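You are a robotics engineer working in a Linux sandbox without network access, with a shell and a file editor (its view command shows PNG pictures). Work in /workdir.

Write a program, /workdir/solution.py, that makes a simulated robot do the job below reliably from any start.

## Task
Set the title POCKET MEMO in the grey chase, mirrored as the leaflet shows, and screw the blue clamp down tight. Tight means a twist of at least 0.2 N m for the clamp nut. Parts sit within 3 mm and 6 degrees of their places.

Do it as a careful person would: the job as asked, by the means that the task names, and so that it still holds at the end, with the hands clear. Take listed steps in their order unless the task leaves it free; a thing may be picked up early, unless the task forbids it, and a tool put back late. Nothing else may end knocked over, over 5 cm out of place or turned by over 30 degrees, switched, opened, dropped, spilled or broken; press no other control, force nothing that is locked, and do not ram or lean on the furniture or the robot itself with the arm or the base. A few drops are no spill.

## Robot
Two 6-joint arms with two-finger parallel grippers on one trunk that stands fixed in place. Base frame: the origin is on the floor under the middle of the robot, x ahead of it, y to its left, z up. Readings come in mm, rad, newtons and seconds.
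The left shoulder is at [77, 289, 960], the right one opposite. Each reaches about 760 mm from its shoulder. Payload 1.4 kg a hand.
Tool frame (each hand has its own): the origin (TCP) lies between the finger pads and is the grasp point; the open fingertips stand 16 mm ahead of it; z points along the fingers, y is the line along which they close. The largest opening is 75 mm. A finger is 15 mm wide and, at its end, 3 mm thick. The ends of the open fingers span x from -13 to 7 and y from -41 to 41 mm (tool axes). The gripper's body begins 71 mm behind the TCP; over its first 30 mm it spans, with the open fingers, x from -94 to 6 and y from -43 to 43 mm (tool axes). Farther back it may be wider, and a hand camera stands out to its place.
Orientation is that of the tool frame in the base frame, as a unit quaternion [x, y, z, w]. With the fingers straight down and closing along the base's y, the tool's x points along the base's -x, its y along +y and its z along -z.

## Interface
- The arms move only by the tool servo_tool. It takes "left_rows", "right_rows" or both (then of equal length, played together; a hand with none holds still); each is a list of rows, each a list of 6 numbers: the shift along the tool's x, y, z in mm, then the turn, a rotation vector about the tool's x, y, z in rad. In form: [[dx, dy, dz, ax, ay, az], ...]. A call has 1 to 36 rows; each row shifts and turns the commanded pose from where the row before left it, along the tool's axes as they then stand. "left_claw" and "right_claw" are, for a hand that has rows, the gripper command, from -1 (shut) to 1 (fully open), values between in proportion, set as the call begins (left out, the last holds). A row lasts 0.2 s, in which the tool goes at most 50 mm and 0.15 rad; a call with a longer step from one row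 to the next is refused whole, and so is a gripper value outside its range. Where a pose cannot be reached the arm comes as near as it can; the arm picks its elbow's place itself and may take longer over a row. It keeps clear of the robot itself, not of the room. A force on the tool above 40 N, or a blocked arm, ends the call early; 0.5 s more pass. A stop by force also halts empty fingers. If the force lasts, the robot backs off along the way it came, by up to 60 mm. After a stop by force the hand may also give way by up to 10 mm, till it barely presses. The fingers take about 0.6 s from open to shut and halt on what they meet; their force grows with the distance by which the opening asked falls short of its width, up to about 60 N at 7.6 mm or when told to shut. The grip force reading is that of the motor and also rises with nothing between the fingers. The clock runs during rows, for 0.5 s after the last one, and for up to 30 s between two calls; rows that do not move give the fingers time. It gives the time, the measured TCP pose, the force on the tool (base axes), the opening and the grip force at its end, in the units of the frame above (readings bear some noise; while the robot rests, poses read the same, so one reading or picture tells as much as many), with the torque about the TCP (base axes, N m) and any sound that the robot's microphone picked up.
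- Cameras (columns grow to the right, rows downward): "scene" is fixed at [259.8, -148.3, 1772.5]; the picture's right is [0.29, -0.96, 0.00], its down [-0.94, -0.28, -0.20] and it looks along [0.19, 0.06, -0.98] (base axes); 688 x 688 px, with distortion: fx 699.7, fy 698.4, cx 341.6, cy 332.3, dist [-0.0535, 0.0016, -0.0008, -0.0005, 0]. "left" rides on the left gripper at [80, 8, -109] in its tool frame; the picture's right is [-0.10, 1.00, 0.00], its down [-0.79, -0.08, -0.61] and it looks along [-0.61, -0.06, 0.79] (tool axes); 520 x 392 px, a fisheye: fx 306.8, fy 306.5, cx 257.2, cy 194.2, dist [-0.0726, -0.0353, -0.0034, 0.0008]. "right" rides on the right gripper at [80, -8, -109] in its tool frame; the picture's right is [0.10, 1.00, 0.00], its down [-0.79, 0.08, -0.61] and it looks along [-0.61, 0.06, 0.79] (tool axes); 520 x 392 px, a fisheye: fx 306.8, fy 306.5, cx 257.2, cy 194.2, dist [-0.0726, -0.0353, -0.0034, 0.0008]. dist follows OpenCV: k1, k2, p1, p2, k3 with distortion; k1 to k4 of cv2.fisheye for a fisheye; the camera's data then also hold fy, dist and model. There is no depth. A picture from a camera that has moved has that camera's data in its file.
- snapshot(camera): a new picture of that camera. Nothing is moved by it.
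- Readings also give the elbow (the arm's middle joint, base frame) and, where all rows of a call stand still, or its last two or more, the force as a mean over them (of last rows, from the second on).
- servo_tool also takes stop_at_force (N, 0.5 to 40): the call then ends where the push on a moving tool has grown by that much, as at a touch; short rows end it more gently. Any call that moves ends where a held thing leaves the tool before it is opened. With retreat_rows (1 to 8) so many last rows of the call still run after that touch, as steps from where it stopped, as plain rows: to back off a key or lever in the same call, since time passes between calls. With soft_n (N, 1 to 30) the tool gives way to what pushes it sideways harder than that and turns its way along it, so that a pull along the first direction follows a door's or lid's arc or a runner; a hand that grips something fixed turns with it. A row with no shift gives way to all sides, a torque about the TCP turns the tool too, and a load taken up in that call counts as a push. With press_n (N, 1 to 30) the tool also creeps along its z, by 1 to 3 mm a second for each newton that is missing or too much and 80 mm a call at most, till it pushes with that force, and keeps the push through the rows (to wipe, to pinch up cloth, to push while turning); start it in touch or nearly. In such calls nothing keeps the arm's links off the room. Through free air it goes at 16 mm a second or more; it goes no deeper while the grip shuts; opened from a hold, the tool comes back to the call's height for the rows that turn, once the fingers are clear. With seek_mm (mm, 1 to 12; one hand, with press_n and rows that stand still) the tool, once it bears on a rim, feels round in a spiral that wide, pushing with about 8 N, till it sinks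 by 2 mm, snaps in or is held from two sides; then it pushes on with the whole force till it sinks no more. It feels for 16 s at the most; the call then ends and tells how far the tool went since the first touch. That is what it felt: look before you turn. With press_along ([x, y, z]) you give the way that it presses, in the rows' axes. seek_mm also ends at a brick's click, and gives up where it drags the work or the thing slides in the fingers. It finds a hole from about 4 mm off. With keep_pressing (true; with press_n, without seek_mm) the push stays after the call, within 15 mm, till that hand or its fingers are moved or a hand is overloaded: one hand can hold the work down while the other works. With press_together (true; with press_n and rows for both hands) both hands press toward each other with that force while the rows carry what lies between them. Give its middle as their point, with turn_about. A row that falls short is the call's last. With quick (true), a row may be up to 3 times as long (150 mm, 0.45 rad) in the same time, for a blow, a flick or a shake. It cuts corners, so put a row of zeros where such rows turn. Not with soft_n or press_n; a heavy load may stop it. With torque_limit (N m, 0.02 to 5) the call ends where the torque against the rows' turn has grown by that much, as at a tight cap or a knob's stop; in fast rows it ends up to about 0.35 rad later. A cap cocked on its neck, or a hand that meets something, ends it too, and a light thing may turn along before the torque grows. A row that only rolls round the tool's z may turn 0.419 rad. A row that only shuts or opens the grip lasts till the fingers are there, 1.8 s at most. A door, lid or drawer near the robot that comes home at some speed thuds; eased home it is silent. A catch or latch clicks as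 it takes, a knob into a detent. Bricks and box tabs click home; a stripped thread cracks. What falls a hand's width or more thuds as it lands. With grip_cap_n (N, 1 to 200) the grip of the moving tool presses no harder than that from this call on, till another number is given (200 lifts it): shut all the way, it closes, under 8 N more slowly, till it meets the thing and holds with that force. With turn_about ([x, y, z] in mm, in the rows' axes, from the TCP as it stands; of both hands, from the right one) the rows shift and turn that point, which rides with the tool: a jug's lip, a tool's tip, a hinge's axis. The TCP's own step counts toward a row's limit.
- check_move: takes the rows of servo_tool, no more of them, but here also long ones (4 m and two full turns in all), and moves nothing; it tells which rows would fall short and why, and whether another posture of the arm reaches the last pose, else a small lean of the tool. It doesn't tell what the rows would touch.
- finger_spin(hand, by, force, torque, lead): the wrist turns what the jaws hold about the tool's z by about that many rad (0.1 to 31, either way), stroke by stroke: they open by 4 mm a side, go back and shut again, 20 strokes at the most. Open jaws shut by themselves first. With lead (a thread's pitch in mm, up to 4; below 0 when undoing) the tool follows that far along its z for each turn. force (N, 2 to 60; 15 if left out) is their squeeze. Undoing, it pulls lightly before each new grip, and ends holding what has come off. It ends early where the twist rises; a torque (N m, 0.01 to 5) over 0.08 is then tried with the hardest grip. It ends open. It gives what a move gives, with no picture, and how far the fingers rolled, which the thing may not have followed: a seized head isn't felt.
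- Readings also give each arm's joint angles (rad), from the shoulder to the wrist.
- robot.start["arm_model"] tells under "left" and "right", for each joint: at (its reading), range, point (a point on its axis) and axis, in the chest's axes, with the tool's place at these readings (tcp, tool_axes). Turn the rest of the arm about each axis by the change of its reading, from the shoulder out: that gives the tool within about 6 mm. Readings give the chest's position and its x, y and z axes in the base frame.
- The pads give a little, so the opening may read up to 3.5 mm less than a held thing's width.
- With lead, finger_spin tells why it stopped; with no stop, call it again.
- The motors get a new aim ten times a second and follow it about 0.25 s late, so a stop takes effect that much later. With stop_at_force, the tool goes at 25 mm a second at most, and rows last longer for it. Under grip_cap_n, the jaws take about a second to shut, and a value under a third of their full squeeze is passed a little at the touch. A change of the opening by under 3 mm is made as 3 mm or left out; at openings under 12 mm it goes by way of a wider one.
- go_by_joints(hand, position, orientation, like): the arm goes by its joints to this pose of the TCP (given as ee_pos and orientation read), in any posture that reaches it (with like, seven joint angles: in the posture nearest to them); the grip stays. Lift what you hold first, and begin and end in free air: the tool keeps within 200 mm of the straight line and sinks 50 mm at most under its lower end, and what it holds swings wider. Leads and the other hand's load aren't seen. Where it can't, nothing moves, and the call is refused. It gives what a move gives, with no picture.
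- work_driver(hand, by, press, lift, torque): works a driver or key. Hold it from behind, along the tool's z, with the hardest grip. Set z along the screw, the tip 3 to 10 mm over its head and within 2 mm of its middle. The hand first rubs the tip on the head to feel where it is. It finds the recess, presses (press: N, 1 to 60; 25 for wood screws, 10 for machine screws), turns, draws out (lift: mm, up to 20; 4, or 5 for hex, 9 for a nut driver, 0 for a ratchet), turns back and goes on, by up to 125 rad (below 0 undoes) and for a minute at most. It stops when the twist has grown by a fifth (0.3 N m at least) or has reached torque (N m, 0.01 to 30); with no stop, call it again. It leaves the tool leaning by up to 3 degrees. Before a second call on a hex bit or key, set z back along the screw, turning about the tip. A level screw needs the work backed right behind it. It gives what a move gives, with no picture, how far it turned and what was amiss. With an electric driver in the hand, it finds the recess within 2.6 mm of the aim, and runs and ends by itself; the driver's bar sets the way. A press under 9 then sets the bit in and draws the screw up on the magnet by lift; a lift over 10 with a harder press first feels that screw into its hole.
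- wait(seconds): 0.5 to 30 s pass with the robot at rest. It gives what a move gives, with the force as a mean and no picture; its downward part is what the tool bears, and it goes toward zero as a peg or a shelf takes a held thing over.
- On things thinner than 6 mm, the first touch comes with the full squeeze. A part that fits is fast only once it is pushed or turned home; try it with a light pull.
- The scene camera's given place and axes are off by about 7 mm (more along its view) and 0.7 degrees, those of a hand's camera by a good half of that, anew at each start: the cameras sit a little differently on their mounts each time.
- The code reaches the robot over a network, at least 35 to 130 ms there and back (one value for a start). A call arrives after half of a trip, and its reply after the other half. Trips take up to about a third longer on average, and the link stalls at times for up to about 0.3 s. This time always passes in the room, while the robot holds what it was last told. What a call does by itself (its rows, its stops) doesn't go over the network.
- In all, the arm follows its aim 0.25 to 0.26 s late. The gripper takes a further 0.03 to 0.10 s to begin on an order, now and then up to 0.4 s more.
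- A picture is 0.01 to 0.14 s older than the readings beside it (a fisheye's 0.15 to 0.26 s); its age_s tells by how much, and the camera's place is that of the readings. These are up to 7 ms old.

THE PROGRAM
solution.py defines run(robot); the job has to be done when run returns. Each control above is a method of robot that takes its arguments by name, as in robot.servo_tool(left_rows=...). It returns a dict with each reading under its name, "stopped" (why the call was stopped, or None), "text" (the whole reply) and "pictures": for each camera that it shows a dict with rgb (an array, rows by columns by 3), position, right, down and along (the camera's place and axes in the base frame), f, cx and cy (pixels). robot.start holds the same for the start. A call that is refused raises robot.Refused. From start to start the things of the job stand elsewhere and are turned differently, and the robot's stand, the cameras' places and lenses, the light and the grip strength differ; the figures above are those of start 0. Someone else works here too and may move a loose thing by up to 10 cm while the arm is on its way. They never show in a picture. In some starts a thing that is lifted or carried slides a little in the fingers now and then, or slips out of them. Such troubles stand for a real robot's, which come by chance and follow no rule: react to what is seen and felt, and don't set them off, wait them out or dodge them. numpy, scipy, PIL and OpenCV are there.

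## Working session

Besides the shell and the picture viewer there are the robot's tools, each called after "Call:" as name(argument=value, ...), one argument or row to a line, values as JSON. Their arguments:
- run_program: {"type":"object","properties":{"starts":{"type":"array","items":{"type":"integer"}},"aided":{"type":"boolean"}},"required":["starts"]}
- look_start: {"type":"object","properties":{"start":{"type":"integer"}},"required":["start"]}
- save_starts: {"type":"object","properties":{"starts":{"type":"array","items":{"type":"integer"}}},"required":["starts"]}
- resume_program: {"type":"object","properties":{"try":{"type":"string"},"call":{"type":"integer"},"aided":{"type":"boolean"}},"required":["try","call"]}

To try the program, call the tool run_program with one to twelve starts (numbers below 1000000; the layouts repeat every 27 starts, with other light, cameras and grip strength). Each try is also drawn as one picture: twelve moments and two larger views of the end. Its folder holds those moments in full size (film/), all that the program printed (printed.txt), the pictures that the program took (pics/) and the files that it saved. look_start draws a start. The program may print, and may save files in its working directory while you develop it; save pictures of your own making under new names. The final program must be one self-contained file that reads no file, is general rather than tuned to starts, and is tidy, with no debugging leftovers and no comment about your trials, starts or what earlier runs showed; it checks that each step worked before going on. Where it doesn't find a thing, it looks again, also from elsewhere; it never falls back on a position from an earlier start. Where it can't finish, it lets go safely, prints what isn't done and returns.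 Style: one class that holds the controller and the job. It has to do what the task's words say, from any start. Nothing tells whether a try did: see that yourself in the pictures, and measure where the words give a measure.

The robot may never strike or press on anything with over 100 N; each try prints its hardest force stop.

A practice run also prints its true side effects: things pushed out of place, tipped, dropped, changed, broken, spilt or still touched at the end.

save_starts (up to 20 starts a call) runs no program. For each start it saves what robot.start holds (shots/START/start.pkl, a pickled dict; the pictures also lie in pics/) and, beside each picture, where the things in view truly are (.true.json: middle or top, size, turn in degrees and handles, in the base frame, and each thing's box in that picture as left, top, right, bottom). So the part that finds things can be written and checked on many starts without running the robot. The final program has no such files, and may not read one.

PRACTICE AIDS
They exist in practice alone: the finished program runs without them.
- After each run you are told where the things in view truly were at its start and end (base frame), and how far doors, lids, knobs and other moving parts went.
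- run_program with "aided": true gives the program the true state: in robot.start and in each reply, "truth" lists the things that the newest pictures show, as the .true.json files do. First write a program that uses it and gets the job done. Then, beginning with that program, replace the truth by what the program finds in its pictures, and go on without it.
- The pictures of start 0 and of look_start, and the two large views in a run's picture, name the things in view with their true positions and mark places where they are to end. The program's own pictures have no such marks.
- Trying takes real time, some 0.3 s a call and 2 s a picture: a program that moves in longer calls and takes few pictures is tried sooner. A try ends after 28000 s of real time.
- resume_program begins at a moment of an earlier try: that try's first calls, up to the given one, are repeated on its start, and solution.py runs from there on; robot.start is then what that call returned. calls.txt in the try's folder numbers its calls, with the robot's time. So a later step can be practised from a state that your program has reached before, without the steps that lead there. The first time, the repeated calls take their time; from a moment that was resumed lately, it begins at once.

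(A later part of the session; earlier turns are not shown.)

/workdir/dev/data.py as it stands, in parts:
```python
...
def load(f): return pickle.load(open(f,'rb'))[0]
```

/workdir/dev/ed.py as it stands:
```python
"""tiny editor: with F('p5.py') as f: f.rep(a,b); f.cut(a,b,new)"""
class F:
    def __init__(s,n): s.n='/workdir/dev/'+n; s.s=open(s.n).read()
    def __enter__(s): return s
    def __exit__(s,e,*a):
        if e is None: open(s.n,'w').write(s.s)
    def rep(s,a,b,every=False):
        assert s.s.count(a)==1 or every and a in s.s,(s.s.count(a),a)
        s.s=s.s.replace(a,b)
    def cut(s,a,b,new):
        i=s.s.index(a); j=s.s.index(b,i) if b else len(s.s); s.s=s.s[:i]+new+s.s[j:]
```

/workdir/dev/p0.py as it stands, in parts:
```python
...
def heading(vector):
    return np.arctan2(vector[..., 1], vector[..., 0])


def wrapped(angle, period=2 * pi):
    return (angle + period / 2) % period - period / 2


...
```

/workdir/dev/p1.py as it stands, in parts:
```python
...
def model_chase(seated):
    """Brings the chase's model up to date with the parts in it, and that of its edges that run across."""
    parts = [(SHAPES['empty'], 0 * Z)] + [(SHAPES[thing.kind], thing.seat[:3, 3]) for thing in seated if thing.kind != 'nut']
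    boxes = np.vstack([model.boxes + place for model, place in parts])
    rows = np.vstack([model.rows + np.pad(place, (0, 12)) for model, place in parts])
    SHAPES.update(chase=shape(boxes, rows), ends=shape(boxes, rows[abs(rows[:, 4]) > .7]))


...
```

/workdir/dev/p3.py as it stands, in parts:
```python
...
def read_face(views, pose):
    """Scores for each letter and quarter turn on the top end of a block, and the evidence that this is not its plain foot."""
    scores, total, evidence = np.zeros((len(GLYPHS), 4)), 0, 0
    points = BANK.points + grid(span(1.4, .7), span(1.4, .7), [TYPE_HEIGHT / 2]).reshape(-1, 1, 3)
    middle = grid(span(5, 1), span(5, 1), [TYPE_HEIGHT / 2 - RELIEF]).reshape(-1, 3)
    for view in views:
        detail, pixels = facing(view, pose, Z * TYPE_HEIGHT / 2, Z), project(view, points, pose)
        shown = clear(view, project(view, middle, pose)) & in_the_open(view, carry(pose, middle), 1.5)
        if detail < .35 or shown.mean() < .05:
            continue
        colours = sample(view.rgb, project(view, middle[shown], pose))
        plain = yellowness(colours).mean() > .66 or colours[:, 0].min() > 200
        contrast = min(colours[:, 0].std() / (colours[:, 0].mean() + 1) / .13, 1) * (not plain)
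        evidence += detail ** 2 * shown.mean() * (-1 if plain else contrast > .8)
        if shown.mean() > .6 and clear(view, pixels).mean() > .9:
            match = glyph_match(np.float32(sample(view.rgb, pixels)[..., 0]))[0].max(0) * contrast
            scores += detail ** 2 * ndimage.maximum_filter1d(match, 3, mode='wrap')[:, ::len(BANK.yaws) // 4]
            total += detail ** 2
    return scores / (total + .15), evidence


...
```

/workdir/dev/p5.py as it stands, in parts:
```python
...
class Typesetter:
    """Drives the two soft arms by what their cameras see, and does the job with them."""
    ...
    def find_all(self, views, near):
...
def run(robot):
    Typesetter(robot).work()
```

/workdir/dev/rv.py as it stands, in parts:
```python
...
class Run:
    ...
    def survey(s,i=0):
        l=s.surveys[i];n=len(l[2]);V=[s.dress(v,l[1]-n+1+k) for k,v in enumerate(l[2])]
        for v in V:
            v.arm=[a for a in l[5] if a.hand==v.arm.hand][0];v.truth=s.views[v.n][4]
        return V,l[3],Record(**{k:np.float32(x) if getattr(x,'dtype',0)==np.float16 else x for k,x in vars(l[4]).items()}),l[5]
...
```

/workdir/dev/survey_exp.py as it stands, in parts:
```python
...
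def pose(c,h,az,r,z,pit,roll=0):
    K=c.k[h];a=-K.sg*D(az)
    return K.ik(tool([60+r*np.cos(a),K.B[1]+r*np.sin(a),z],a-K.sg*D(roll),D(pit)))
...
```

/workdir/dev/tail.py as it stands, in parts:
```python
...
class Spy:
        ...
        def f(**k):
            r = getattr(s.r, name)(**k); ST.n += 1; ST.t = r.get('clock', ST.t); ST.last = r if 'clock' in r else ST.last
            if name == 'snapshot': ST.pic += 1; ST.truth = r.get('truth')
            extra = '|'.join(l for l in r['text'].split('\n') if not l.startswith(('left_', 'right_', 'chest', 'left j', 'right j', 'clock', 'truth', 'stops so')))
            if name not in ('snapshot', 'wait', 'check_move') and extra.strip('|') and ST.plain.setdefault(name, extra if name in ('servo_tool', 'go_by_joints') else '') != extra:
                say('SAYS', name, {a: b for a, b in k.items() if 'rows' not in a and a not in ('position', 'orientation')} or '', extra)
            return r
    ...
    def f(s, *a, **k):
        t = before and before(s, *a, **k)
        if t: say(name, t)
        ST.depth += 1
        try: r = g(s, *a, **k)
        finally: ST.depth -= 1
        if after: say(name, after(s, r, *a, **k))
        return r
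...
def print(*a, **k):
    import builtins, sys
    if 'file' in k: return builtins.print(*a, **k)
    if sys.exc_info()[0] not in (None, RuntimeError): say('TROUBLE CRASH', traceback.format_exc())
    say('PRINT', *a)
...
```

```bash
cd /workdir/dev; python3 - <<'E'
from ed import F
with F('p3.py') as f:
    f.rep("colours[:, 0].min() > 200","np.percentile(colours[:, 0], 15) > 215")
E
cat > tsurvey.py <<'E'
"""re-runs the finders on logged first surveys: tsurvey.py run..."""
from rv import *
import time
def kind_of(u):
    w=u['name'].split();return w[1].upper() if w[0]=='letter' else w[1]
for name in sys.argv[1:]:
    t0=time.time()
    d=glob.glob('/workdir/runs/'+name)[-1]
    if os.path.exists(d+'/ov.pkl') and int(name[:3])<16: V,_,tr,_=pickle.load(open(d+'/ov.pkl','rb'))
    else:
        V=Run(d).survey(0)[0];tr=list({(u['name'],tuple(u['centre'])):u for v in V for u in v.truth if 'centre' in u and u['name'].split()[0] in('letter','type','line','clamp') and 'board' not in u['name']}.values())
    for v in V: v.ground=None
    model_chase([]);s=Typesetter.__new__(Typesetter);s.things,s.chase,s.phantoms=[],None,[];s.find_all(V,[]);out=''
    for t in s.things:
        c=[u for u in tr if norm(np.array(u['centre'][:2])-t.pose[:2,3])<10]
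        if not c: out+=' ?%s%s'%(t.kind,t.pose[:2,3].round());continue
        u=c[0];tr=[x for x in tr if x not in c];up=np.degrees(np.arccos(t.pose[2,2]));dy=wrapped(np.degrees(heading(t.pose[:3,0]))-u['yaw'],180 if t.kind in('O','spacer') else 360)
        if t.kind!=kind_of(u) or abs(up-u['tilt'])>10 or (u['tilt']<5 and t.kind!='nut' and abs(dy)>6): out+=' [%s t%d->%s t%d]'%(kind_of(u),u['tilt'],t.kind,up)
    print(name,'%.0fs'%(time.time()-t0),len(s.things),out,'MISS',[kind_of(u) for u in tr],flush=True)
E
(cd ../runs; ls -d 029* 009*) | OMP_NUM_THREADS=1 xargs -P 2 -I{} python3 tsurvey.py {} > ts.txt 2>&1 &
for s in 7 22; do echo == $s; ./d 029 $s | grep "OFF\|TROUBLE\|SAYS" | cut -c1-130 | awk '!/meet the robot/' | head -40; done; echo; ./d 029 0 102 110 | cut -c1-150
```

```text
== 7
172 p034 confirm P OFF [2.4 -1.1 -0.2|0.0 0.0 0.0]
246 p045 confirm O OFF [-1.4 -1.2 0.1|0.0 0.0 0.0]
321 p056 TROUBLE a block turns out to be O lastfit 0.32/75
444 p085 TROUBLE the block is not where it was lastfit 0.25/75
556 p113 TROUBLE the block is not where it was lastfit 0.21/75
638 p140 TROUBLE no C is in sight lastfit 0.00/0
744 p167 TROUBLE no C is in sight lastfit 0.00/0
842 p194 TROUBLE no hand gets at the block lastfit 0.00/0
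997 p226 TROUBLE a block turns out to be O lastfit 0.45/75
1078 p253 TROUBLE no C is in sight lastfit 0.00/0
1211 p281 TROUBLE no C is in sight lastfit 0.42/75
== 22
143 p031 TROUBLE the fingers have missed the P lastfit 0.83/45
280 p062 TROUBLE an arm has not followed its way lastfit 0.69/111
446 p096 confirm P OFF [-0.7 -0.4 0.2|0.0 0.0 0.0]
543 p109 confirm O OFF [-1.6 1.1 0.1|0.0 0.0 0.0]
584 p114 confirm C OFF [-1.5 -0.3 0.0|0.0 0.0 0.0]
657 p124 confirm K OFF [-2.0 -0.6 0.2|0.0 0.0 0.0]
703 p132 SAYS servo_tool stopped in row 10 (right hand): the held thing left the tool; the commanded pose is now the measured one
705 p132 TROUBLE stopped in row 10 (right hand): the held thing left the tool; the commanded pose is now the measured one lastfit 
854 p164 confirm E OFF [-1.8 -0.3 0.1|0.0 0.0 0.0]
929 p174 confirm T OFF [-2.1 -0.5 0.2|0.0 0.0 0.0]
965 p179 confirm spacer OFF [-2.4 0.5 0.2|0.0 0.0 0.0]
999 p184 TROUBLE the M is not in its seat lastfit 0.53/124
1114 p211 SAYS servo_tool {'right_claw': np.float64(-0.15200000000000002)} right hand out of reach, approached as far as the arm c
1172 p221 confirm M OFF [-1.1 -0.3 0.3|0.0 0.0 0.0]
1253 p233 confirm E OFF [-1.5 -0.8 -0.1|0.0 0.0 0.0]
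1256 p233 SAYS servo_tool {'right_claw': np.float64(0.01333333333333342)} right hand out of reach, approached as far as the arm ca
1258 p233 TROUBLE an arm has not followed its way lastfit 0.59/98
1442 p271 confirm M OFF [-0.9 1.1 0.2|0.0 0.0 0.0]
1445 p271 TROUBLE an arm has not followed its way lastfit 0.50/130
1583 p302 SAYS servo_tool stopped in row 6 (left hand): the held thing left the tool; the commanded pose is now the measured one
1585 p302 TROUBLE stopped in row 6 (left hand): the held thing left the tool; the commanded pose is now the measured one lastfit 0
1706 p330 TROUBLE the block is not where it was lastfit 0.27/75
1789 p357 TROUBLE no O is in sight lastfit 0.00/0

487 p103 find_all call 324
487 p103 fill C ======== call 324
487 p103 take C right (377.7 -168.3 745.7 y-164.0 t89.8) tool (378.8 -159.9 763.5 y-97.7 t33.0) open 38 cost 4.7 call 324
528 p104 track C 0.68/49 (378.0 -167.3 746.7 y168.1 t90.0) T:c [ 0. -0.7 -0.7] y-78 t90
530 p104 glide miss [-1.6 -1.9 -4.7|-0.2 0.4 0.1]
531 p105 track C 0.69/38 (378.6 -167.9 746.6 y101.8 t90.0) T:c [-0.6 -0.1 -0.6] y-78 t90
533 p105 glide miss [-0.1 0.3 0.2|-0.0 -0.1 0.2]
535 p105 glide miss [0.2 0.4 -5.5|0.2 -0.2 -0.0]
536 p106 track C 0.66/49 (378.5 -168.5 746.7 y166.3 t90.0) T:c [-0.5 0.5 -0.7] y-78 t90
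538 p106 glide miss [-0.8 -0.4 -0.6|0.1 -0.0 -0.1]
540 p106 glide miss [-0.7 -0.4 -4.9|-0.1 0.2 -0.0]
541 p107 track C 0.70/49 (378.6 -168.8 746.6 y172.3 t90.0) T:c [-0.6 0.8 -0.6] y-78 t90
543 p107 glide miss [0.2 -0.3 1.3|0.0 -0.1 0.0]
545 p107 glide miss [0.5 -0.0 -5.1|-0.0 0.0 0.1]
546 p108 track C 0.68/38 (378.2 -168.6 746.6 y22.5 t90.0) T:c [-0.2 0.6 -0.6] y-78 t90
548 p108 TROUBLE the fingers have missed the C lastfit 0.68/38
548 p108 PRINT Looking again: the fingers have missed the C
552 p108 glide miss [-1.9 -1.7 -1.7|-0.6 0.7 -0.1]
```

```bash
cd /workdir/dev; cat ts.txt | tail -80; ps aux | grep python | head; wc -l p*.py tail.py; cat build.sh
```

```text
009_start108 14s 17  [C t90->block t89] MISS []
009_start111 15s 17  [O t90->block t89] [O t90->block t90] MISS []
agent     9028  0.0  0.0   3660  2400 ?        S    04:04   0:00 xargs -P 2 -I{} python3 tsurvey.py {}
agent     9082  0.0  0.0   4320  2640 ?        S    04:04   0:00 grep python
   312 p0.py
   242 p1.py
   143 p2.py
   312 p3.py
   242 p4.py
   765 p5.py
     5 prep.py
    84 tail.py
  2105 total
#!/bin/bash
# build.sh [extra.py] : development build; build.sh final : the clean program
cd /workdir/dev
if [ "$1" = final ]; then cat p0.py p1.py p2.py p3.py p4.py p5.py > ../solution.py; else cat p0.py p1.py p2.py p3.py p4.py p5.py tail.py $1 > ../solution.py; fi
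python3 -m py_compile ../solution.py && wc -l ../solution.py
```

```bash
cd /workdir/dev; cat p5.py
```

```text
# ---------------------------------------------------------------- the controller and the job

WEIGHT = dict(chase=13.5, clamp=.8, nut=.4, spacer=.2)    # N; a letter weighs as the nut does
HOLES = dict(clamp=np.array([HOLE[0], 0, CLAMP[1, 0, 2]]), nut=-Z * NUT_HEIGHT / 2)
MOUTH = -9.            # where a block's leading face comes down: beside the outer rail, short of the middle one
THREAD = 6.            # how far the nut has to run down
LIGHT_GRIP, TIGHT = 10, .36    # N, N m; the torque allows for the friction that is read with it
OUTER_LOOKS = ((-8, 570, 860, 25, 0), (-8, 520, 860, 15, 0), (-8, 450, 860, 5, 0), (-8, 380, 880, -5, 0),
               (-8, 270, 880, -10, 0), (0, 400, 860, 0, -85))    # swing, reach, height, pitch and roll
INNER_LOOKS = ((40, 270, 880, -10, 0), (38, 380, 880, -5, 0), (35, 450, 860, 5, 0), (32, 520, 860, 15, 0),
               (27, 570, 860, 25, 0), (20, 480, 850, 0, 85))
ATTEMPTS = 30
PARK, DRAWN_IN = (-25, 300, 900, 0, 0), (0, 330, 900, 0, 0)


def posture(hand, swing, out, height, pitch, roll):
    """The joints for a tool this far out, with swing and roll counted inward, in degrees."""
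    swing, roll = -SIDE[hand] * radians([swing, roll])
    place = SHOULDER[hand] + about(Z, swing) @ (out, 0, 0)
    return inverse(hand, frame(tool_axes(swing + roll, radians(pitch)), [*place[:2], height]))


def eased(count):
    return (1 - np.cos(pi * np.arange(1, count + 1) / count)) / 2


def ramped(rows):
    """Shares of a way that takes so many rows at full speed, with a start and an end at less."""
    count = int(rows) + 3
    speeds = np.minimum(np.minimum(np.arange(1, count + 1), np.arange(count, 0, -1)), 3)
    return np.cumsum(speeds) / speeds.sum()


def paced(hand, waypoints, pace):
    """Joints for each row of a smooth move through the waypoints, at up to pace mm a row."""
    fine = np.vstack([np.linspace(a, b, 20, endpoint=False) for a, b in zip(waypoints, waypoints[1:])] + [waypoints[-1]])
    steps = between(forward(hand, fine[:-1]), forward(hand, fine[1:]))
    rows = np.r_[0, np.cumsum(np.maximum(norm(steps[:, :3], axis=1) / pace, norm(steps[:, 3:], axis=1) / .0031 / pace))]
    return np.stack([np.interp(ramped(rows[-1]) * rows[-1], rows, joint) for joint in fine.T], 1)


def sits(thing, seat):
    """Whether a part is in this seat; the nut may still be high on its thread."""
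    misses = between(seat, thing.pose @ twins(thing))
    height = THREAD + 2 if thing.kind == 'nut' else 2.5
    return ((norm(misses[:, :2], axis=1) < 3) & (abs(misses[:, 2]) < height) & (norm(misses[:, 3:], axis=1) < .15)).any()


def require(condition, trouble):
    if not condition:
        raise RuntimeError(trouble)


class Typesetter:
    """Drives the two soft arms by what their cameras see, and does the job with them."""

    def __init__(self, robot):
        self.robot = robot
        self.arms = [Record(hand=hand, errors=0 * ERRORS, learnt=0 * ERRORS, doubt=ERRORS, green=None, q=None,
                            play=0 * PLAY, leads=np.outer([-1, 1], FRICTION + PLAY), load=0., held=None) for hand in SIDE]
        self.things, self.phantoms, self.surveys = [], [], 0
        self.chase = self.ground = self.setter = self.last_held = None
        self.stud = STUD
        model_chase([])
        self.note(robot.start)
        for arm in self.arms:
            arm.command, arm.parked = arm.q, False
            arm.mount = arm.given = inv(forward(arm.hand, arm.q)) @ self.camera_pose(robot.start['pictures'][arm.hand])

    # ------------------------------------------------------------ moving

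    def note(self, reply):
        for arm in self.arms:
            R = Rotation.from_quat(reply[arm.hand + '_orientation']).as_matrix()
            q = inverse(arm.hand, frame(R, reply[arm.hand + '_ee_pos']))
            if arm.q is not None:
                arm.play = np.clip(arm.play + q - arm.q, -PLAY, PLAY)
            arm.q, arm.opening = q, reply[arm.hand + '_grip_width']

    def call(self, name, **arguments):
        reply = getattr(self.robot, name)(**arguments)
        self.note(reply)
        return reply

    def tool(self, arm):
        return true_tool(arm.hand, arm.q - arm.play, arm.errors)

    def anchor(self, arm):
        """Gives the arm its command outright, as the sum of many rows drifts."""
        pose = forward(arm.hand, arm.command)
        self.call('go_by_joints', hand=arm.hand, position=pose[:3, 3].tolist(),
                  orientation=Rotation.from_matrix(pose[:3, :3]).as_quat().tolist())

    def resync(self):
        """Makes the commanded poses known again after a stop, by sending the arms to where they are."""
        for arm in sorted(self.arms, key=lambda arm: arm.load):
            arm.load *= arm.opening > 3
            arm.command = np.clip(arm.q + self.sag(arm, arm.q) * arm.load, LOWEST, HIGHEST)
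            self.anchor(arm)

    def sag(self, arm, q):
        """How far each newton in the hand pulls the joints off their command."""
        return jacobian(arm.hand, q)[2] / STIFFNESS

    def commands(self, arm, path, loads=None):
        """The commands that draw the joints along the path against their friction and the load."""
        path = np.vstack([arm.q - arm.play, path])
        loads = np.r_[arm.load, np.full(len(path) - 1, arm.load) if loads is None else loads]
        sags = [self.sag(arm, q) * load if load else 0 for q, load in zip(path, loads)]
        lead, commands = np.clip((arm.command - path[0] - sags[0]) / drag(path[0]), *arm.leads), []
        for i, q in enumerate(path):
            ahead = path[i:] - path[max(i - 1, 0)]
            way = ahead[(abs(ahead) > 1.2e-3).argmax(0), range(6)]
            lead = np.where(abs(way) > 1.2e-3, np.where(way > 0, arm.leads[1], arm.leads[0]), lead)
            commands.append(q + lead * drag(q) + sags[i])
        arm.load = loads[-1]
        return np.clip(commands + LAG * np.diff(path, axis=0, append=path[-1:]), LOWEST, HIGHEST)

    def play(self, plans, opening=None, **manner):
        """Runs the arms' commands together, a row each; a row that is too long is split."""
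        count = max(len(commands) for _, commands in plans)
        table = np.stack([np.vstack([arm.command, commands] + [commands[-1]] * (count - len(commands)))
                          for arm, commands in plans], 1)
        while True:
            poses = np.stack([forward(arm.hand, table[:, i]) for i, (arm, _) in enumerate(plans)], 1)
            rows = between(np.eye(4), inv(poses[:-1]) @ poses[1:])
            long = np.flatnonzero(((norm(rows[..., :3], axis=2) > 49) | (norm(rows[..., 3:], axis=2) > .148)).any(1))
            if not len(long):
                break
            table = np.insert(table, long + 1, (table[long] + table[long + 1]) / 2, 0)
        for start in range(0, len(rows), 36):
            orders = {arm.hand + '_rows': rows[start:start + 36, i].tolist() for i, (arm, _) in enumerate(plans)}
            if opening is not None:
                orders.update({arm.hand + '_claw': min(opening / 37.5 - 1, 1) for arm, _ in plans})
            reply = self.call('servo_tool', **orders, **manner)
            for i, (arm, _) in enumerate(plans):
                arm.command = table[min(start + 36, len(rows)), i]
            if reply['stopped'] or any(abs(arm.command - arm.q).max() > .3 + arm.load / 40 for arm, _ in plans):
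                self.resync()
                require('torque_limit' in manner and reply['stopped'], reply['stopped'] or 'an arm has not followed its way')
                break
        return reply

    def set_fingers(self, arm, opening, force=200):
        self.play([(arm, [arm.command] * (1 if force == 200 else 4))], opening, grip_cap_n=force)

    def glide(self, arm, *goals, pace=9., early=1, free=True):
        """Moves the tool in straight lines, or with all but the height made good early."""
        before, poses = arm.q, []
        for start, goal in zip((self.tool(arm),) + goals, goals):
            step = between(start, goal)
            shares = eased(int(max(norm(step[:3]) / pace, norm(step[3:]) / .07)) + 2)[:, None]
            poses += list(nudged(start, (1 - (1 - shares) ** [early, early, 1, early, early, early]) * step))
        path = solve(arm, np.array(poses))
        require(leeway(path[-1]) > min(leeway(before), 0) - .03, 'a place is out of reach')
        self.play([(arm, self.commands(arm, np.vstack([path, path[-1]])))])
        if free and arm.load < 1:
            self.learn_leads(arm, arm.q - before, path[-1] - path[len(path) // 2])

    def learn_leads(self, arm, moved, late):
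        """Notes how far the joints that have slid through free air trail their commands."""
        trail = (arm.command - arm.q + arm.play - self.sag(arm, arm.q) * arm.load) / drag(arm.q) * np.sign(moved)
        for joint in np.flatnonzero((abs(moved) > FRICTION) & (moved * late > 0)):
            cell = int(moved[joint] > 0), joint
            lead = np.clip(trail[joint], -.5 * FRICTION[joint], 2.5 * FRICTION[joint]) * np.sign(moved[joint])
            arm.leads[cell] += .4 * (lead - arm.leads[cell])

    def press(self, arm, point, force):
        """Pushes for a moment at a point of what the arm holds, without turning it."""
        wrench = np.r_[force, np.cross(point - self.tool(arm)[:3, 3], force)]
        give = wrench @ jacobian(arm.hand, arm.q) / STIFFNESS
        self.play([(arm, arm.command + np.outer([.25, .5, .75, 1, 1, 1, .5, 0], give))])

    def lift(self, arm, height, **manner):
        self.glide(arm, shifted(self.tool(arm), height * Z), **manner)

    def weigh(self, arm, load):
        """Takes a load up or lets it down, staying in place."""
        loads = np.linspace(arm.load, load, int(abs(load - arm.load) / 2.5) + 2)[1:]
        self.play([(arm, self.commands(arm, np.tile(arm.q - arm.play, (len(loads), 1)), loads))])

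    def route(self, arm, goal):
        """Waypoints to the goal's joints, drawn in and up as far as the things between require."""
        ends = np.array([arm.q - arm.play, goal])
        drawn = np.where([1, 0, 0, 0, 0, 1], ends, posture(arm.hand, *DRAWN_IN))
        if self.ground is None:
            return ends
        heights, points = self.heights(arm.held), hand_points(arm.opening + 10, 0)
        if arm.held:
            points = np.vstack([points, carry(arm.carried, SHAPES[arm.held.kind].points)])
        for share in (0, .2, .4, .7, 1):
            waypoints = np.vstack([ends[0], ends + share * (drawn - ends), ends[1]])
            path = paced(arm.hand, waypoints, 10)
            poses = true_tool(arm.hand, path, arm.errors)
            away = np.minimum(*(norm(between(poses[end], poses) * (1, 1, 1, 90, 90, 90), axis=1) for end in (0, -1)))
            rooms = room(heights, shifted(poses, -np.minimum(away / 3, 12)[:, None] * Z), points)
            if (rooms >= np.clip(away / 8 - 1, 0, 3.5)).all() and clearance(path).min() > min(clearance(ends).min(), 20) - 5:
                break
        return waypoints

    def swing(self, goals, opening=None):
        """Sends arms to new joints at speed."""
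        self.play([(arm, self.commands(arm, paced(arm.hand, self.route(arm, q), 40))) for arm, q in goals], opening)
        for arm, _ in goals:
            arm.parked = False

    def park(self, arms):
        arms = [arm for arm in arms if not arm.parked]
        if arms:
            self.swing([(arm, posture(arm.hand, *PARK)) for arm in arms])
        for arm in arms:
            arm.parked = True

    def travel(self, arm, goal, opening=None):
        self.park([other for other in self.arms if other is not arm])
        q = solve(arm, goal)
        require(leeway(q) > -.03, 'a place is out of reach')
        self.swing([(arm, q)], opening)
        self.anchor(arm)

    # ------------------------------------------------------------ seeing

    @staticmethod
    def camera_pose(picture):
        axes = np.array([picture['right'], picture['down'], picture['along']]).T
        return frame(Rotation.from_matrix(axes).as_matrix(), picture['position'])

    def rest(self):
        """Waits until the arms stand still, as a picture is older than the readings."""
        for _ in range(5):
            before = [self.tool(arm) for arm in self.arms]
            self.call('wait', seconds=.5)
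            if max(norm(between(pose, self.tool(arm))[:3]) for pose, arm in zip(before, self.arms)) < 1:
                break

    def snap(self, arm):
        picture = self.robot.snapshot(camera=arm.hand)['pictures'][arm.hand]
        view = Record(arm=arm, rgb=picture['rgb'], tone=toned(picture['rgb']), field=None, ground=None, slack=0 * SLACK,
                      focal=np.array([picture['f'], picture['fy']]), centre=np.array([picture['cx'], picture['cy']]),
                      dist=picture['dist'], q=inverse(arm.hand, self.camera_pose(picture) @ inv(arm.given)) - arm.play)
        self.develop(view)
        return view

    @staticmethod
    def develop(view):
        aim(view)
        view.tool = view.pose @ inv(view.arm.mount)
        view.free = free_pixels(view, view.tool, view.arm.opening, 3)

    def look(self, arm):
        self.rest()
        view = self.snap(arm)
        view.ground = self.ground
        return view

    def heights(self, without=None):
        return relief(self.ground, [thing for thing in self.things if thing is not without])

    def survey(self):
        """Looks over the whole table with both hands, each time from other places, and finds all anew."""
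        views, change = [], np.array([5, -22, 0, 0, 8]) * (0, 1, .5, 1.5)[self.surveys % 4]
        self.surveys += 1
        self.park(self.arms if self.ground else [])
        near = self.inspect() if self.last_held and self.setter else []
        for looks in zip(OUTER_LOOKS + INNER_LOOKS, INNER_LOOKS + OUTER_LOOKS):
            self.swing([(arm, posture(arm.hand, *(look + change))) for arm, look in zip(self.arms, looks)], 75)
            self.rest()
            views += [self.snap(arm) for arm in self.arms]
        for arm in self.arms:
            own = [view for view in views if view.arm is arm]
            if arm.mount is arm.given:
                mount = fit_mount(own, arm.given)
                require(mount is not None, "the fingers can't be made out")
                arm.mount = mount
            for view in own:
                self.develop(view)
            arm.green = table_hue(own)
        letters = calibrate(views, TABLE + np.array([0, BOARD] + [FLOOR] * bool(self.seated())))
        if self.ground is None:
            require(len(letters) > 3, 'too few letters are in sight')
            for arm in self.arms:
                arm.learnt, arm.doubt = arm.errors.copy(), ERRORS / 30
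        self.find_all(views, near)

    def inspect(self):
        """Near views of the chase, in which a part that has got lost there would show."""
        views = []
        for along, roll in ((-35, 0), (-15, .8), (-15, -.8)):
            tool = levelled(self.chase.pose) @ frame(tool_axes(pi + roll), (along, 0, 70))
< truncated lines 292-471 >
....surveys / 2 + 8 * bool(self.seated()):
                return
            heights, best = self.heights(self.chase), None
            holds = [grip for arm in self.arms for grip in grips(arm, self.chase, heights)]
            pieces = [thing for thing in self.things if thing is not self.chase and thing.seat is None]
            for site in sorted(sites(self.arms, self.ground, pieces), key=lambda site: site.cost):
                if best and site.cost > best.total - 3:
                    break
                for grip in holds:
                    way = haul(grip, self.chase, site, heights)
                    if way and (not best or site.cost + grip.cost + way.cost < best.total):
                        best = Record(site=site, grip=grip, way=way, total=site.cost + grip.cost + way.cost)
            if not best and self.seated():
                return
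            require(best, "the chase can't be brought within reach")
            self.setter = min(self.arms, key=lambda arm: awkwardness(arm, best.site.pose))
            if best.site.blockers:
                self.stage(best.site.blockers[0], footprint(best.site.pose, CHASE[0], 22))
            else:
                self.carry_chase(best.grip, best.way)
        require(False, "the chase doesn't come to its place")

    def carry_chase(self, grip, way):
        arm = grip.arm
        self.take(grip, self.chase)
        self.weigh(arm, WEIGHT['chase'])
        for _ in range(3):
            self.glide(arm, shifted(way.tools[0], way.lift * Z), pace=6)
            sag = self.sag(arm, arm.q)
            arm.load += (way.tools[0, 2, 3] + way.lift - self.tool(arm)[2, 3]) / (sag ** 2 @ STIFFNESS)
            require(7 < arm.load < 22, "the chase doesn't come up")
            if self.tool(arm)[2, 3] > way.tools[0, 2, 3] + way.lift - 4:
                break
        path = solve(arm, shifted(way.tools, way.lift * Z))
        self.play([(arm, self.commands(arm, paced(arm.hand, np.vstack([arm.q - arm.play, path[1:]]), 18)))])
        self.glide(arm, way.tools[-1], pace=5)
        self.release(arm, 10)
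        self.track(self.look(arm), self.chase, 14, radians(7))

    # ------------------------------------------------------------ setting

    def fetch(self, kind):
        """Gets a part of this kind into the setter's hand, held for setting."""
        for _ in range(9):
            fitting = [thing for thing in self.things if thing.kind == kind and thing.seat is None]
            if not fitting and kind in GLYPHS:
                unread = [thing for thing in self.things if thing.kind == 'block']
                require(unread, f'no {kind} is in sight')
                self.identify(unread[0])
                continue
            require(fitting, f'no {kind} is in sight')
            options = [(thing, *setting_grips(self.setter, thing, thing.pose[None], self.heights(thing))) for thing in fitting]
            thing, (tool,), (cost,) = min(options, key=lambda option: self.bother(option[0], option[2][0]))
            if kind == 'O' and thing.pose[2, 2] > .9 and not thing.nick and self.find_nick(thing):
                continue
            if cost > 2.2:
                self.stage(thing)
                continue
            width, carried = setting_width(kind), inv(setting_grip(kind))
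            thing.pose = tool @ carried
            self.pick(Record(arm=self.setter, tool=tool, opening=width + 16, width=width, carried=carried, pitch=0), thing)
            return thing
        require(False, f"the {kind} doesn't come to hand")

    def bother(self, thing, cost):
        """How much work a part is likely to make; one that lies on the chase has to go anyway."""
        far = min(norm(thing.pose[:2, 3] - place[:2]) for place in SHOULDER.values())
        return min(cost, 3) + 2 * (abs(thing.pose[2, 2]) < .7) + far / 400 - 9 * over(self.chase, thing.pose[:3, 3])

    def peek(self, point, yaws):
        """A near view of a point, looking along one of the yaws as nearly as an arm can; None if none gets there."""
        yaw, turn, pitch, height = grid(yaws, span(1.6, .2), radians(np.arange(0, 41, 10)), [35, 50]).reshape(-1, 4).T
        R = tool_axes(yaw + turn, pitch)
        tools = frame(R, point + R @ (-15, 0, 0) + height[:, None] * Z)
        rooms = room(self.heights(), shifted(tools, -8 * Z), hand_points(75, 75))
        costs = [unease(leeway(solve(arm, tools)), rooms) + 2 * turn ** 2 + 3 * (pitch - .4) ** 2 + height / 50 for arm in self.arms]
        arm, best = np.unravel_index(np.argmin(costs), np.shape(costs))
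        if not np.isfinite(costs[arm][best]):
            return None
        self.travel(self.arms[arm], tools[best], 75)
        return self.look(self.arms[arm])

    def identify(self, thing):
        """Reads the letter on a block that doesn't stand upright, or else turns the block up."""
        letters = [letter for letter in GLYPHS if sum(other.kind == letter for other in self.things) < STOCK[letter]]
        for _ in range(2):
            face = thing.pose[:3, 2]
            view = self.peek(thing.pose[:3, 3], [heading(-face)])
            if not view:
                break
            named = name_block([view], self.track(view, thing), around(self.things, thing.pose), letters)
            thing.kind, thing.pose = named.kind, named.pose
            if named.kind != 'block':
                return
            if face @ thing.pose[:3, 2] > 0 or abs(face[2]) > .7:
                break
        self.stage(thing)

    def find_nick(self, thing):
        """Tells which way round a standing O is, from the groove in one of its sides."""
        for swerve in (0, .4, -.4):
            view = self.peek(thing.pose[:3, 3], heading(thing.pose[:3, 1]) + swerve + np.array([0, pi]))
            if not view:
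                return False
            self.track(view, thing)
            side = np.sign(carry(inv(thing.pose), view.pose[:3, 3])[1])
            thing.nick += side * np.clip((.1 - nick_depth(view, thing.pose, side)) / .1, -1.5, 1.5)
            if abs(thing.nick) >= 1:
                break
        thing.pose, thing.nick = thing.pose @ frame(ROLLS[0 if thing.nick > 0 else 2]), 1
        return True

    def sight(self, arm):
        """Sees the part in the hand and the chase in one picture, and returns the part's pose in the chase."""
        view = self.look(arm)
        self.check_grip(view)
        hide(view, arm.held)
        self.track(view, self.chase, 5, radians(2))
        return inv(self.chase.pose) @ arm.held.pose

    def steer(self, arm, *places, pace=5, early=1, free=False):
        """Takes the part in the hand through these places in the chase, and tells what it lacks to the last."""
        self.glide(arm, *(self.chase.pose @ frame(p=place) @ inv(arm.carried) for place in places), pace=pace, early=early, free=free)
        return places[-1] - (inv(self.chase.pose) @ self.tool(arm) @ arm.carried)[:3, 3]

    def hover(self, arm, place, tolerance):
        """Brings the part in the hand over a place in the chase."""
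        above = np.add(place, 32 * Z)
        tool = self.chase.pose @ frame(p=above) @ inv(arm.carried)
        if norm(between(self.tool(arm), tool)[:3]) > 15:
            self.travel(arm, tool)
        for _ in range(4):
            miss = between(self.sight(arm), frame(p=above))
            if norm(miss[:2]) < tolerance and abs(miss[5]) < .07:
                return
            self.steer(arm, above, pace=9, free=True)
        require(False, f"the {arm.held.kind} doesn't come over the chase")

    def slide_in(self, arm, home):
        """Lowers a block before its slot's mouth, leans it on the outer rail and slides it home along that."""
        kind, outward = arm.held.kind, np.sign(home[1]) * Y
        mouth = np.array([MOUTH - WIDTH[kind] / 2, home[1], home[2] + 4])
        self.hover(arm, mouth - 4 * outward, 6)
        for lean in (3.5, 5, 2.5):
            require(self.steer(arm, mouth - 4 * outward, pace=7, early=3)[2] > -6, f'the {kind} stands on something')
            lack = self.steer(arm, mouth + lean * outward, mouth + lean * outward + 18 * X, pace=4)[0]
            if lack < 7 or self.sight(arm)[0, 3] > mouth[0] + 8:
                break
            self.steer(arm, mouth - 4 * outward + 25 * Z)
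            self.sight(arm)
        else:
            require(False, f"the {kind} doesn't go into its slot")
        self.steer(arm, home + 3 * X + 2 * Z)
        self.press(arm, carry(self.chase.pose, home), 5 * self.chase.pose[:3, 0])
        self.steer(arm, home + X)

    def thread(self, arm):
        """Puts the hole of the held part over the stud; the clamp comes down a little clear of the rows."""
        hole = HOLES[arm.held.kind]
        wanted = self.stud - hole + 3 * Z - 2 * X * (arm.held.kind == 'clamp')
        for attempt in range(9):
            self.hover(arm, wanted, 6)
            self.steer(arm, wanted, pace=7, early=3, free=True)
            miss = self.sight(arm)[:3, 3] - wanted
            if norm(miss[:2]) < 1.6 + .3 * attempt:
                self.call('servo_tool', **{arm.hand + '_rows': [[0] * 6] * 2}, press_n=4, seek_mm=5)
                self.resync()
                miss = carry(self.sight(arm), hole) - self.stud
                if norm(miss[:2]) < 3 and miss[2] < -2:
                    return
            self.lift(arm, 30)
        require(False, f"the {arm.held.kind} doesn't go over the stud")

    def fill(self, kind, seat):
        """Sets a part in its seat, unless one has come to stand there, and sees that it stays."""
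        arm = self.setter
        for thing in self.things[1:]:
            if thing.seat is None and over(self.chase, thing.pose[:3, 3]):
                if thing.kind == kind and sits(thing, self.chase.pose @ seat):
                    return self.note_seat(thing)
                if thing.kind != kind:
                    self.stage(thing)
        thing = self.fetch(kind)
        if kind in HOLES:
            self.thread(arm)
            self.steer(arm, seat[:3, 3] + (4 if kind == 'nut' else -2) * Z, pace=3)
        else:
            self.slide_in(arm, seat[:3, 3])
        self.release(arm, 8)
        self.confirm(thing, shifted(seat, THREAD * Z * (kind == 'nut')))

    def on_stud(self, rolls, tips):
        """Tool poses about the stud, with the fingertips at these heights in the chase."""
        return on_stud(self.setter, carry(self.chase.pose, self.stud * (1, 1, 0)) + np.multiply.outer(tips, Z), rolls)

    def twist(self, arm, roll, tips, pace):
        """Rolls the hand about the stud and returns the torque that it meets."""
        start = between(self.on_stud(0, 0), self.tool(arm))[[5, 2]]
        shares = np.r_[ramped(abs(roll - start[0]) / pace), 1]
        path = solve(arm, self.on_stud(*(start + np.outer(shares, (roll, tips) - start)).T))
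        return self.play([(arm, self.commands(arm, path))], torque_limit=.6)[arm.hand + '_torque'][2]

    def screw_down(self, seat):
        """Runs the nut down in strokes, with a grip so light that it slips at the end, then tightens it."""
        arm, nut = self.setter, next(thing for thing in self.seated() if thing.kind == 'nut')
        self.travel(arm, shifted(self.on_stud(STROKE_END, KNURL), HOVER * Z), 40)
        self.confirm(nut, nut.seat)
        self.glide(arm, self.on_stud(STROKE_END, KNURL), early=3)
        for stroke in range(24):
            self.anchor(arm)
            self.track(self.look(arm), self.chase, 4, radians(3))
            self.set_fingers(arm, 0, LIGHT_GRIP)
            require(abs(arm.opening - 2 * NUT_RADIUS) < 3, 'the fingers have missed the nut')
            self.twist(arm, -STROKE_END + .5 * (stroke > 7), KNURL - 1.5, .11)
            tight = stroke > 7 and self.tighten(arm)
            self.set_fingers(arm, 40)
            if tight:
                self.lift(arm, HOVER)
                self.confirm(nut, seat)
                return require(nut.seat[2, 3] < seat[2, 3] + 3, 'the nut has stuck on its way down')
            self.twist(arm, STROKE_END, KNURL, .13)
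        require(False, "the nut doesn't get tight")

    def tighten(self, arm):
        """Turns the nut a little farther with the full grip, and tells whether it has got tight."""
        self.set_fingers(arm, 0)
        torques = []
        for roll in np.linspace(.42, 0, 7) - STROKE_END:
            torques.append(self.twist(arm, roll, KNURL - 1.5, .04))
            if min(torques[-2:]) > TIGHT and len(torques) > 1:
                return True
        return False

    def confirm(self, thing, seat):
        """Sees that a part stands in its seat, and notes how."""
        view = self.look(self.setter)
        self.track(view, self.chase, 5, radians(2))
        thing.seat, thing.pose = seat, self.chase.pose @ seat
        try:
            self.track(view, thing, 4, radians(5), .25)
            require(sits(thing, self.chase.pose @ seat), f'the {thing.kind} is not in its seat')
        except RuntimeError:
            thing.seat = None
            raise
        self.note_seat(thing)

    # ------------------------------------------------------------ the job

    def recover(self):
        """Puts down what the hands still hold and draws them up."""
        self.resync()
        for arm in self.arms:
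            if arm.held and arm.opening < arm.width - 5:
                arm.held, arm.load = None, 0
            if arm.held is self.chase is not None:
                self.glide(arm, shifted(self.tool(arm), (TABLE + FLOOR - (self.tool(arm) @ arm.carried)[2, 3]) * Z), pace=5)
                self.release(arm)
            if self.tool(arm)[2, 3] < TABLE + 70:
                if not arm.held:
                    self.set_fingers(arm, arm.opening + 8)
                self.lift(arm, HOVER, free=False)
            if arm.held:
                self.put_aside(arm, arm.grip.tool)

    def work(self):
        """Does the job; after any trouble it frees the hands, finds all anew and goes on from what is done."""
        order = list(seats())
        for _ in range(ATTEMPTS):
            try:
                self.recover()
                self.survey()
                self.site_chase()
                for kind, seat in order[len(self.seated()):]:
                    self.fill(kind, seat)
                self.screw_down(order[-1][1])
                print('The title is set and the clamp is tight.')
                break
            except Exception as trouble:
                print('Looking again:', trouble)
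        else:
            print('Not done:', ', '.join([f'setting the {kind}' for kind, _ in order[len(self.seated()):]] + ['tightening the nut']))
        self.withdraw()

    def withdraw(self):
        """Leaves the hands empty and clear of the work."""
        for _ in range(3):
            try:
                self.recover()
                return self.park(self.arms)
            except Exception as trouble:
                print('The hands are not clear yet:', trouble)


def run(robot):
    Typesetter(robot).work()
```

```bash
cd /workdir/dev; sed -n 288,475p p5.py
```

```text
        """Near views of the chase, in which a part that has got lost there would show."""
        views = []
        for along, roll in ((-35, 0), (-15, .8), (-15, -.8)):
            tool = levelled(self.chase.pose) @ frame(tool_axes(pi + roll), (along, 0, 70))
            if leeway(solve(self.setter, tool)) > .03:
                self.travel(self.setter, tool, 75)
                views.append(self.look(self.setter))
        self.park(self.arms)
        return views

    def find_all(self, views, near):
        hues, odd, seen = overview(views)
        seated, known = self.seated(), [thing for thing in self.things[1:] if thing.known and thing.seat is None]
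        boards, chase = find_boards(views, hues), find_chase(views, hues, 14 if seated else 0)
        if self.chase:
            again = search(in_sight(views, self.chase.pose[:3, 3], 4), 'chase', self.chase.pose, level_shifts(8, (-1.5, 0)), radians(4))
            chase = chase if chase and chase.score > again.score + .1 else again
        require(chase and chase.score > (.18 if self.chase else .25), 'the chase is not in sight')
        self.chase = part(chase)
        self.things = [self.chase] + seated
        self.move_seated()
        self.ground = chart(hues, seen, boards, self.things)
        if not any(thing.kind == 'clamp' for thing in seated):
            clamp = find_clamp(views, hues, self.ground, [thing.pose[:2, 3] for thing in known if thing.kind == 'clamp'])
            self.things += [part(clamp)] if clamp and clamp.score > .25 else []
            self.ground = chart(hues, seen, boards, self.things)
        for view in views:
            view.ground = self.ground
        fits = find_pieces(views, odd, self.ground, self.things)
        for thing in (thing for thing in known if thing.kind != 'clamp'):
            fit = search(in_sight(views, thing.pose[:3, 3], 5), thing.kind, thing.pose, level_shifts(4), 0, self.things)
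            fits.append(Record(kind=fit.kind, pose=fit.pose, nick=thing.nick, score=2 * fit.score))
        if near and self.last_held.kind not in HANDLES:
            for view in near:
                fit = search([view], 'chase', self.chase.pose, sidelong_shifts(view, self.chase.pose[:3, 3], 6), radians(2))
                view.pose = self.chase.pose @ inv(fit.pose) @ view.pose
                for thing in self.things[1:]:
                    hide(view, thing)
            fits += find_strays(near, self.last_held.kind, self.ground, self.things)
        self.things = take_stock(fits, self.things, self.phantoms)

    def seated(self):
        return [thing for thing in self.things if thing.seat is not None]

    def move_seated(self):
        for thing in self.seated():
            thing.pose = self.chase.pose @ thing.seat

    def note_seat(self, thing):
        pose = inv(self.chase.pose) @ thing.pose
        thing.seat = frame(p=pose[:3, 3])
        if thing.kind == 'clamp':
            self.stud = np.r_[carry(pose, HOLE)[:2], STUD[2]]
        model_chase(self.seated())

    def track(self, view, thing, reach=7, turn=radians(10), least=.36):
        """Finds a part again in a near view, about where it should be."""
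        guess, others = thing.pose, around([other for other in self.things if other is not thing and other.seat is None], thing.pose)
        if not leans(guess) and thing.seat is None:
            levels = np.zeros(1) if thing is self.chase else levels_near(self.ground, guess[:3, 3])
            settled = rested(thing.kind, levelled(guess), TABLE + levels)
            guess = settled if abs(settled[2, 3] - guess[2, 3]) < 5 else guess
        fit = search([view], thing.kind, guess, sidelong_shifts(view, guess[:3, 3], reach), turn * (thing.kind != 'nut'), others)
        found = fit.score > (.22 if thing is self.chase else least) and fit.count > min(.25 * len(SHAPES[thing.kind].points), 60)
        if thing.kind in GLYPHS and facing(view, fit.pose, Z * TYPE_HEIGHT / 2, Z) > 1.1:
            scores = read_face([view], fit.pose)[0]
            own = scores[list(GLYPHS).index(thing.kind), 0]
            if scores.max() > max(own + .1, .7):
                named = name_block([view], fit, others)
                thing.kind, thing.pose, thing.known = named.kind, named.pose, True
                require(False, f'a block turns out to be {thing.kind}')
            found |= own > .7
        thing.known = found
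        self.phantoms += [] if found else [(thing.kind, thing.pose)]
        require(found, f'the {thing.kind} is not where it was')
        thing.pose = fit.pose
        if thing is self.chase:
            self.move_seated()
        return fit

    def check_grip(self, view):
        """Sees how the part sits between the fingers."""
        arm, thing, axes = view.arm, view.arm.held, view.tool[:3, :3]
        require(abs(arm.opening - arm.width + 1.3) < 3, f'the {thing.kind} has slipped out of the fingers')
        spread = np.kron(np.eye(2), axes) @ np.diag([1, .4, 1.5, *radians([.5, 2, .5])])
        guess = view.tool @ arm.carried
        shifts = grid(span(4, 1), span(1, 1), span(7, 1)).reshape(-1, 3)
        turns = span(radians(24), radians(4))
        support, count = sweep([view], thing.kind, guess, turns, shifts @ axes.T, axis=axes[:, 1])
        merit = support / (count + 10) - .002 * (shifts ** 2 @ (2, 1, .5)) - .5 * turns[:, None] ** 2
        turn, shift = np.unravel_index(merit.argmax(), merit.shape)
        fit = refine([view], thing.kind, nudged(guess, np.r_[axes @ shifts[shift], turns[turn] * axes[:, 1]]), spread)
        if fit.score > .35:
            arm.carried = inv(view.tool) @ fit.pose
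        thing.pose = view.tool @ arm.carried
        return fit

    # ------------------------------------------------------------ taking and putting

    def take(self, grip, thing):
        """Comes down on a part, correcting by sight, and shuts the fingers on it."""
        arm, planned = grip.arm, thing.pose
        self.travel(arm, shifted(grip.tool, HOVER * Z), grip.opening)
        down, tolerance = False, np.array([3, 4.5, 2.2] if thing.kind == 'clamp' else [2, 3, 2.2])
        for attempt in range(7):
            view = self.look(arm)
            self.track(view, thing, *((5, radians(10), .28) if attempt else (10,)))
            change = between(planned, thing.pose) * (1, 1, 1, 0, 0, 1)
            goal = nudged(planned, change) @ inv(planned) @ grip.tool
            miss = between(view.tool, goal)
            if down and (abs(miss[:3] @ goal[:3, :3]) < tolerance).all() and abs(miss[5]) < .06:
                break
            if down:
                tolerance += .5
                self.lift(arm, 28 + miss[2])
            down = down or attempt > 1 or (norm(miss[:2]) < 6 and abs(miss[5]) < .15)
            self.glide(arm, goal if down else shifted(goal, HOVER * Z), early=3)
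        else:
            require(False, f"the hand doesn't get to the {thing.kind}")
        arm.carried = inv(view.tool) @ goal @ grip.carried
        arm.carried[1, 3] = grip.carried[1, 3]
        arm.carried[:3, :3] = grip.carried[:3, :3]
        self.last_held, thing.known = thing, False
        self.set_fingers(arm, 0)
        require(abs(arm.opening - grip.width + 1.3) < (5.5 if thing.kind == 'block' else 3.3),
                f'the fingers have missed the {thing.kind}')
        arm.held, arm.grip, arm.width = thing, grip, arm.opening + 1.3

    def pick(self, grip, thing):
        self.take(grip, thing)
        grip.arm.load = WEIGHT.get(thing.kind, WEIGHT['nut'])
        self.lift(grip.arm, HOVER)
        self.check_grip(self.look(grip.arm))

    def release(self, arm, gap=11):
        """Opens the fingers a little and draws the hand up."""
        self.weigh(arm, 0)
        arm.held.pose, arm.held = self.tool(arm) @ arm.carried, None
        self.set_fingers(arm, arm.width + gap)
        self.lift(arm, HOVER)

    def put(self, arm, tool):
        """Sets what the arm holds down on the table."""
        thing = arm.held
        self.travel(arm, shifted(tool, HOVER * Z))
        self.check_grip(self.look(arm))
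        for depth in (1, 3):
            self.glide(arm, shifted(tool, (TABLE - depth - extent(thing.kind, tool @ arm.carried)[0]) * Z), free=False)
            if extent(thing.kind, self.tool(arm) @ arm.carried)[0] < TABLE + 2:
                break
        self.release(arm)
        thing.pose = levelled(thing.pose)
        self.track(self.look(arm), thing, 9, radians(20))

    def spots(self, thing, heights, keep_out=False):
        near = SHOULDER[self.setter.hand][:2] + (280, -100 * SIDE[self.setter.hand])
        return free_spots(thing.kind, self.ground, heights, covered([self.chase], 12) | keep_out, near, 60)

    def stage(self, thing, keep_out=False):
        """Brings a part nearer to standing upright, in the open, and turned as the setter needs it."""
        heights, best = self.heights(thing), None
        spots = self.spots(thing, heights, keep_out)
        for grip in sorted((grip for arm in self.arms for grip in grips(arm, thing, heights)), key=lambda grip: grip.cost):
            if best and grip.cost > best.total - 1.5:
                break
            place = set_down(grip, thing, spots, heights, self.setter)
            if place and (not best or grip.cost + place.cost < best.total):
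                best = Record(grip=grip, place=place, total=grip.cost + place.cost)
        require(best, f'no hand gets at the {thing.kind}')
        self.pick(best.grip, thing)
        self.put_aside(best.grip.arm, best.place.tool, keep_out)

    def put_aside(self, arm, fallback, keep_out=False):
        heights, arm.grip.carried = self.heights(arm.held), arm.carried
        place = set_down(arm.grip, arm.held, self.spots(arm.held, heights, keep_out), heights, self.setter)
        self.put(arm, place.tool if place else fallback)

    # ------------------------------------------------------------ the chase

    def site_chase(self):
        """Brings the chase to where one arm reaches all of it well."""
        for _ in range(12):
            self.setter = min(self.arms, key=lambda arm: awkwardness(arm, self.chase.pose))
            if awkwardness(self.setter, self.chase.pose) < 2.5 + self.surveys / 2 + 8 * bool(self.seated()):
                return
            heights, best = self.heights(self.chase), None
            holds = [grip for arm in self.arms for grip in grips(arm, self.chase, heights)]
            pieces = [thing for thing in self.things if thing is not self.chase and thing.seat is None]
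```

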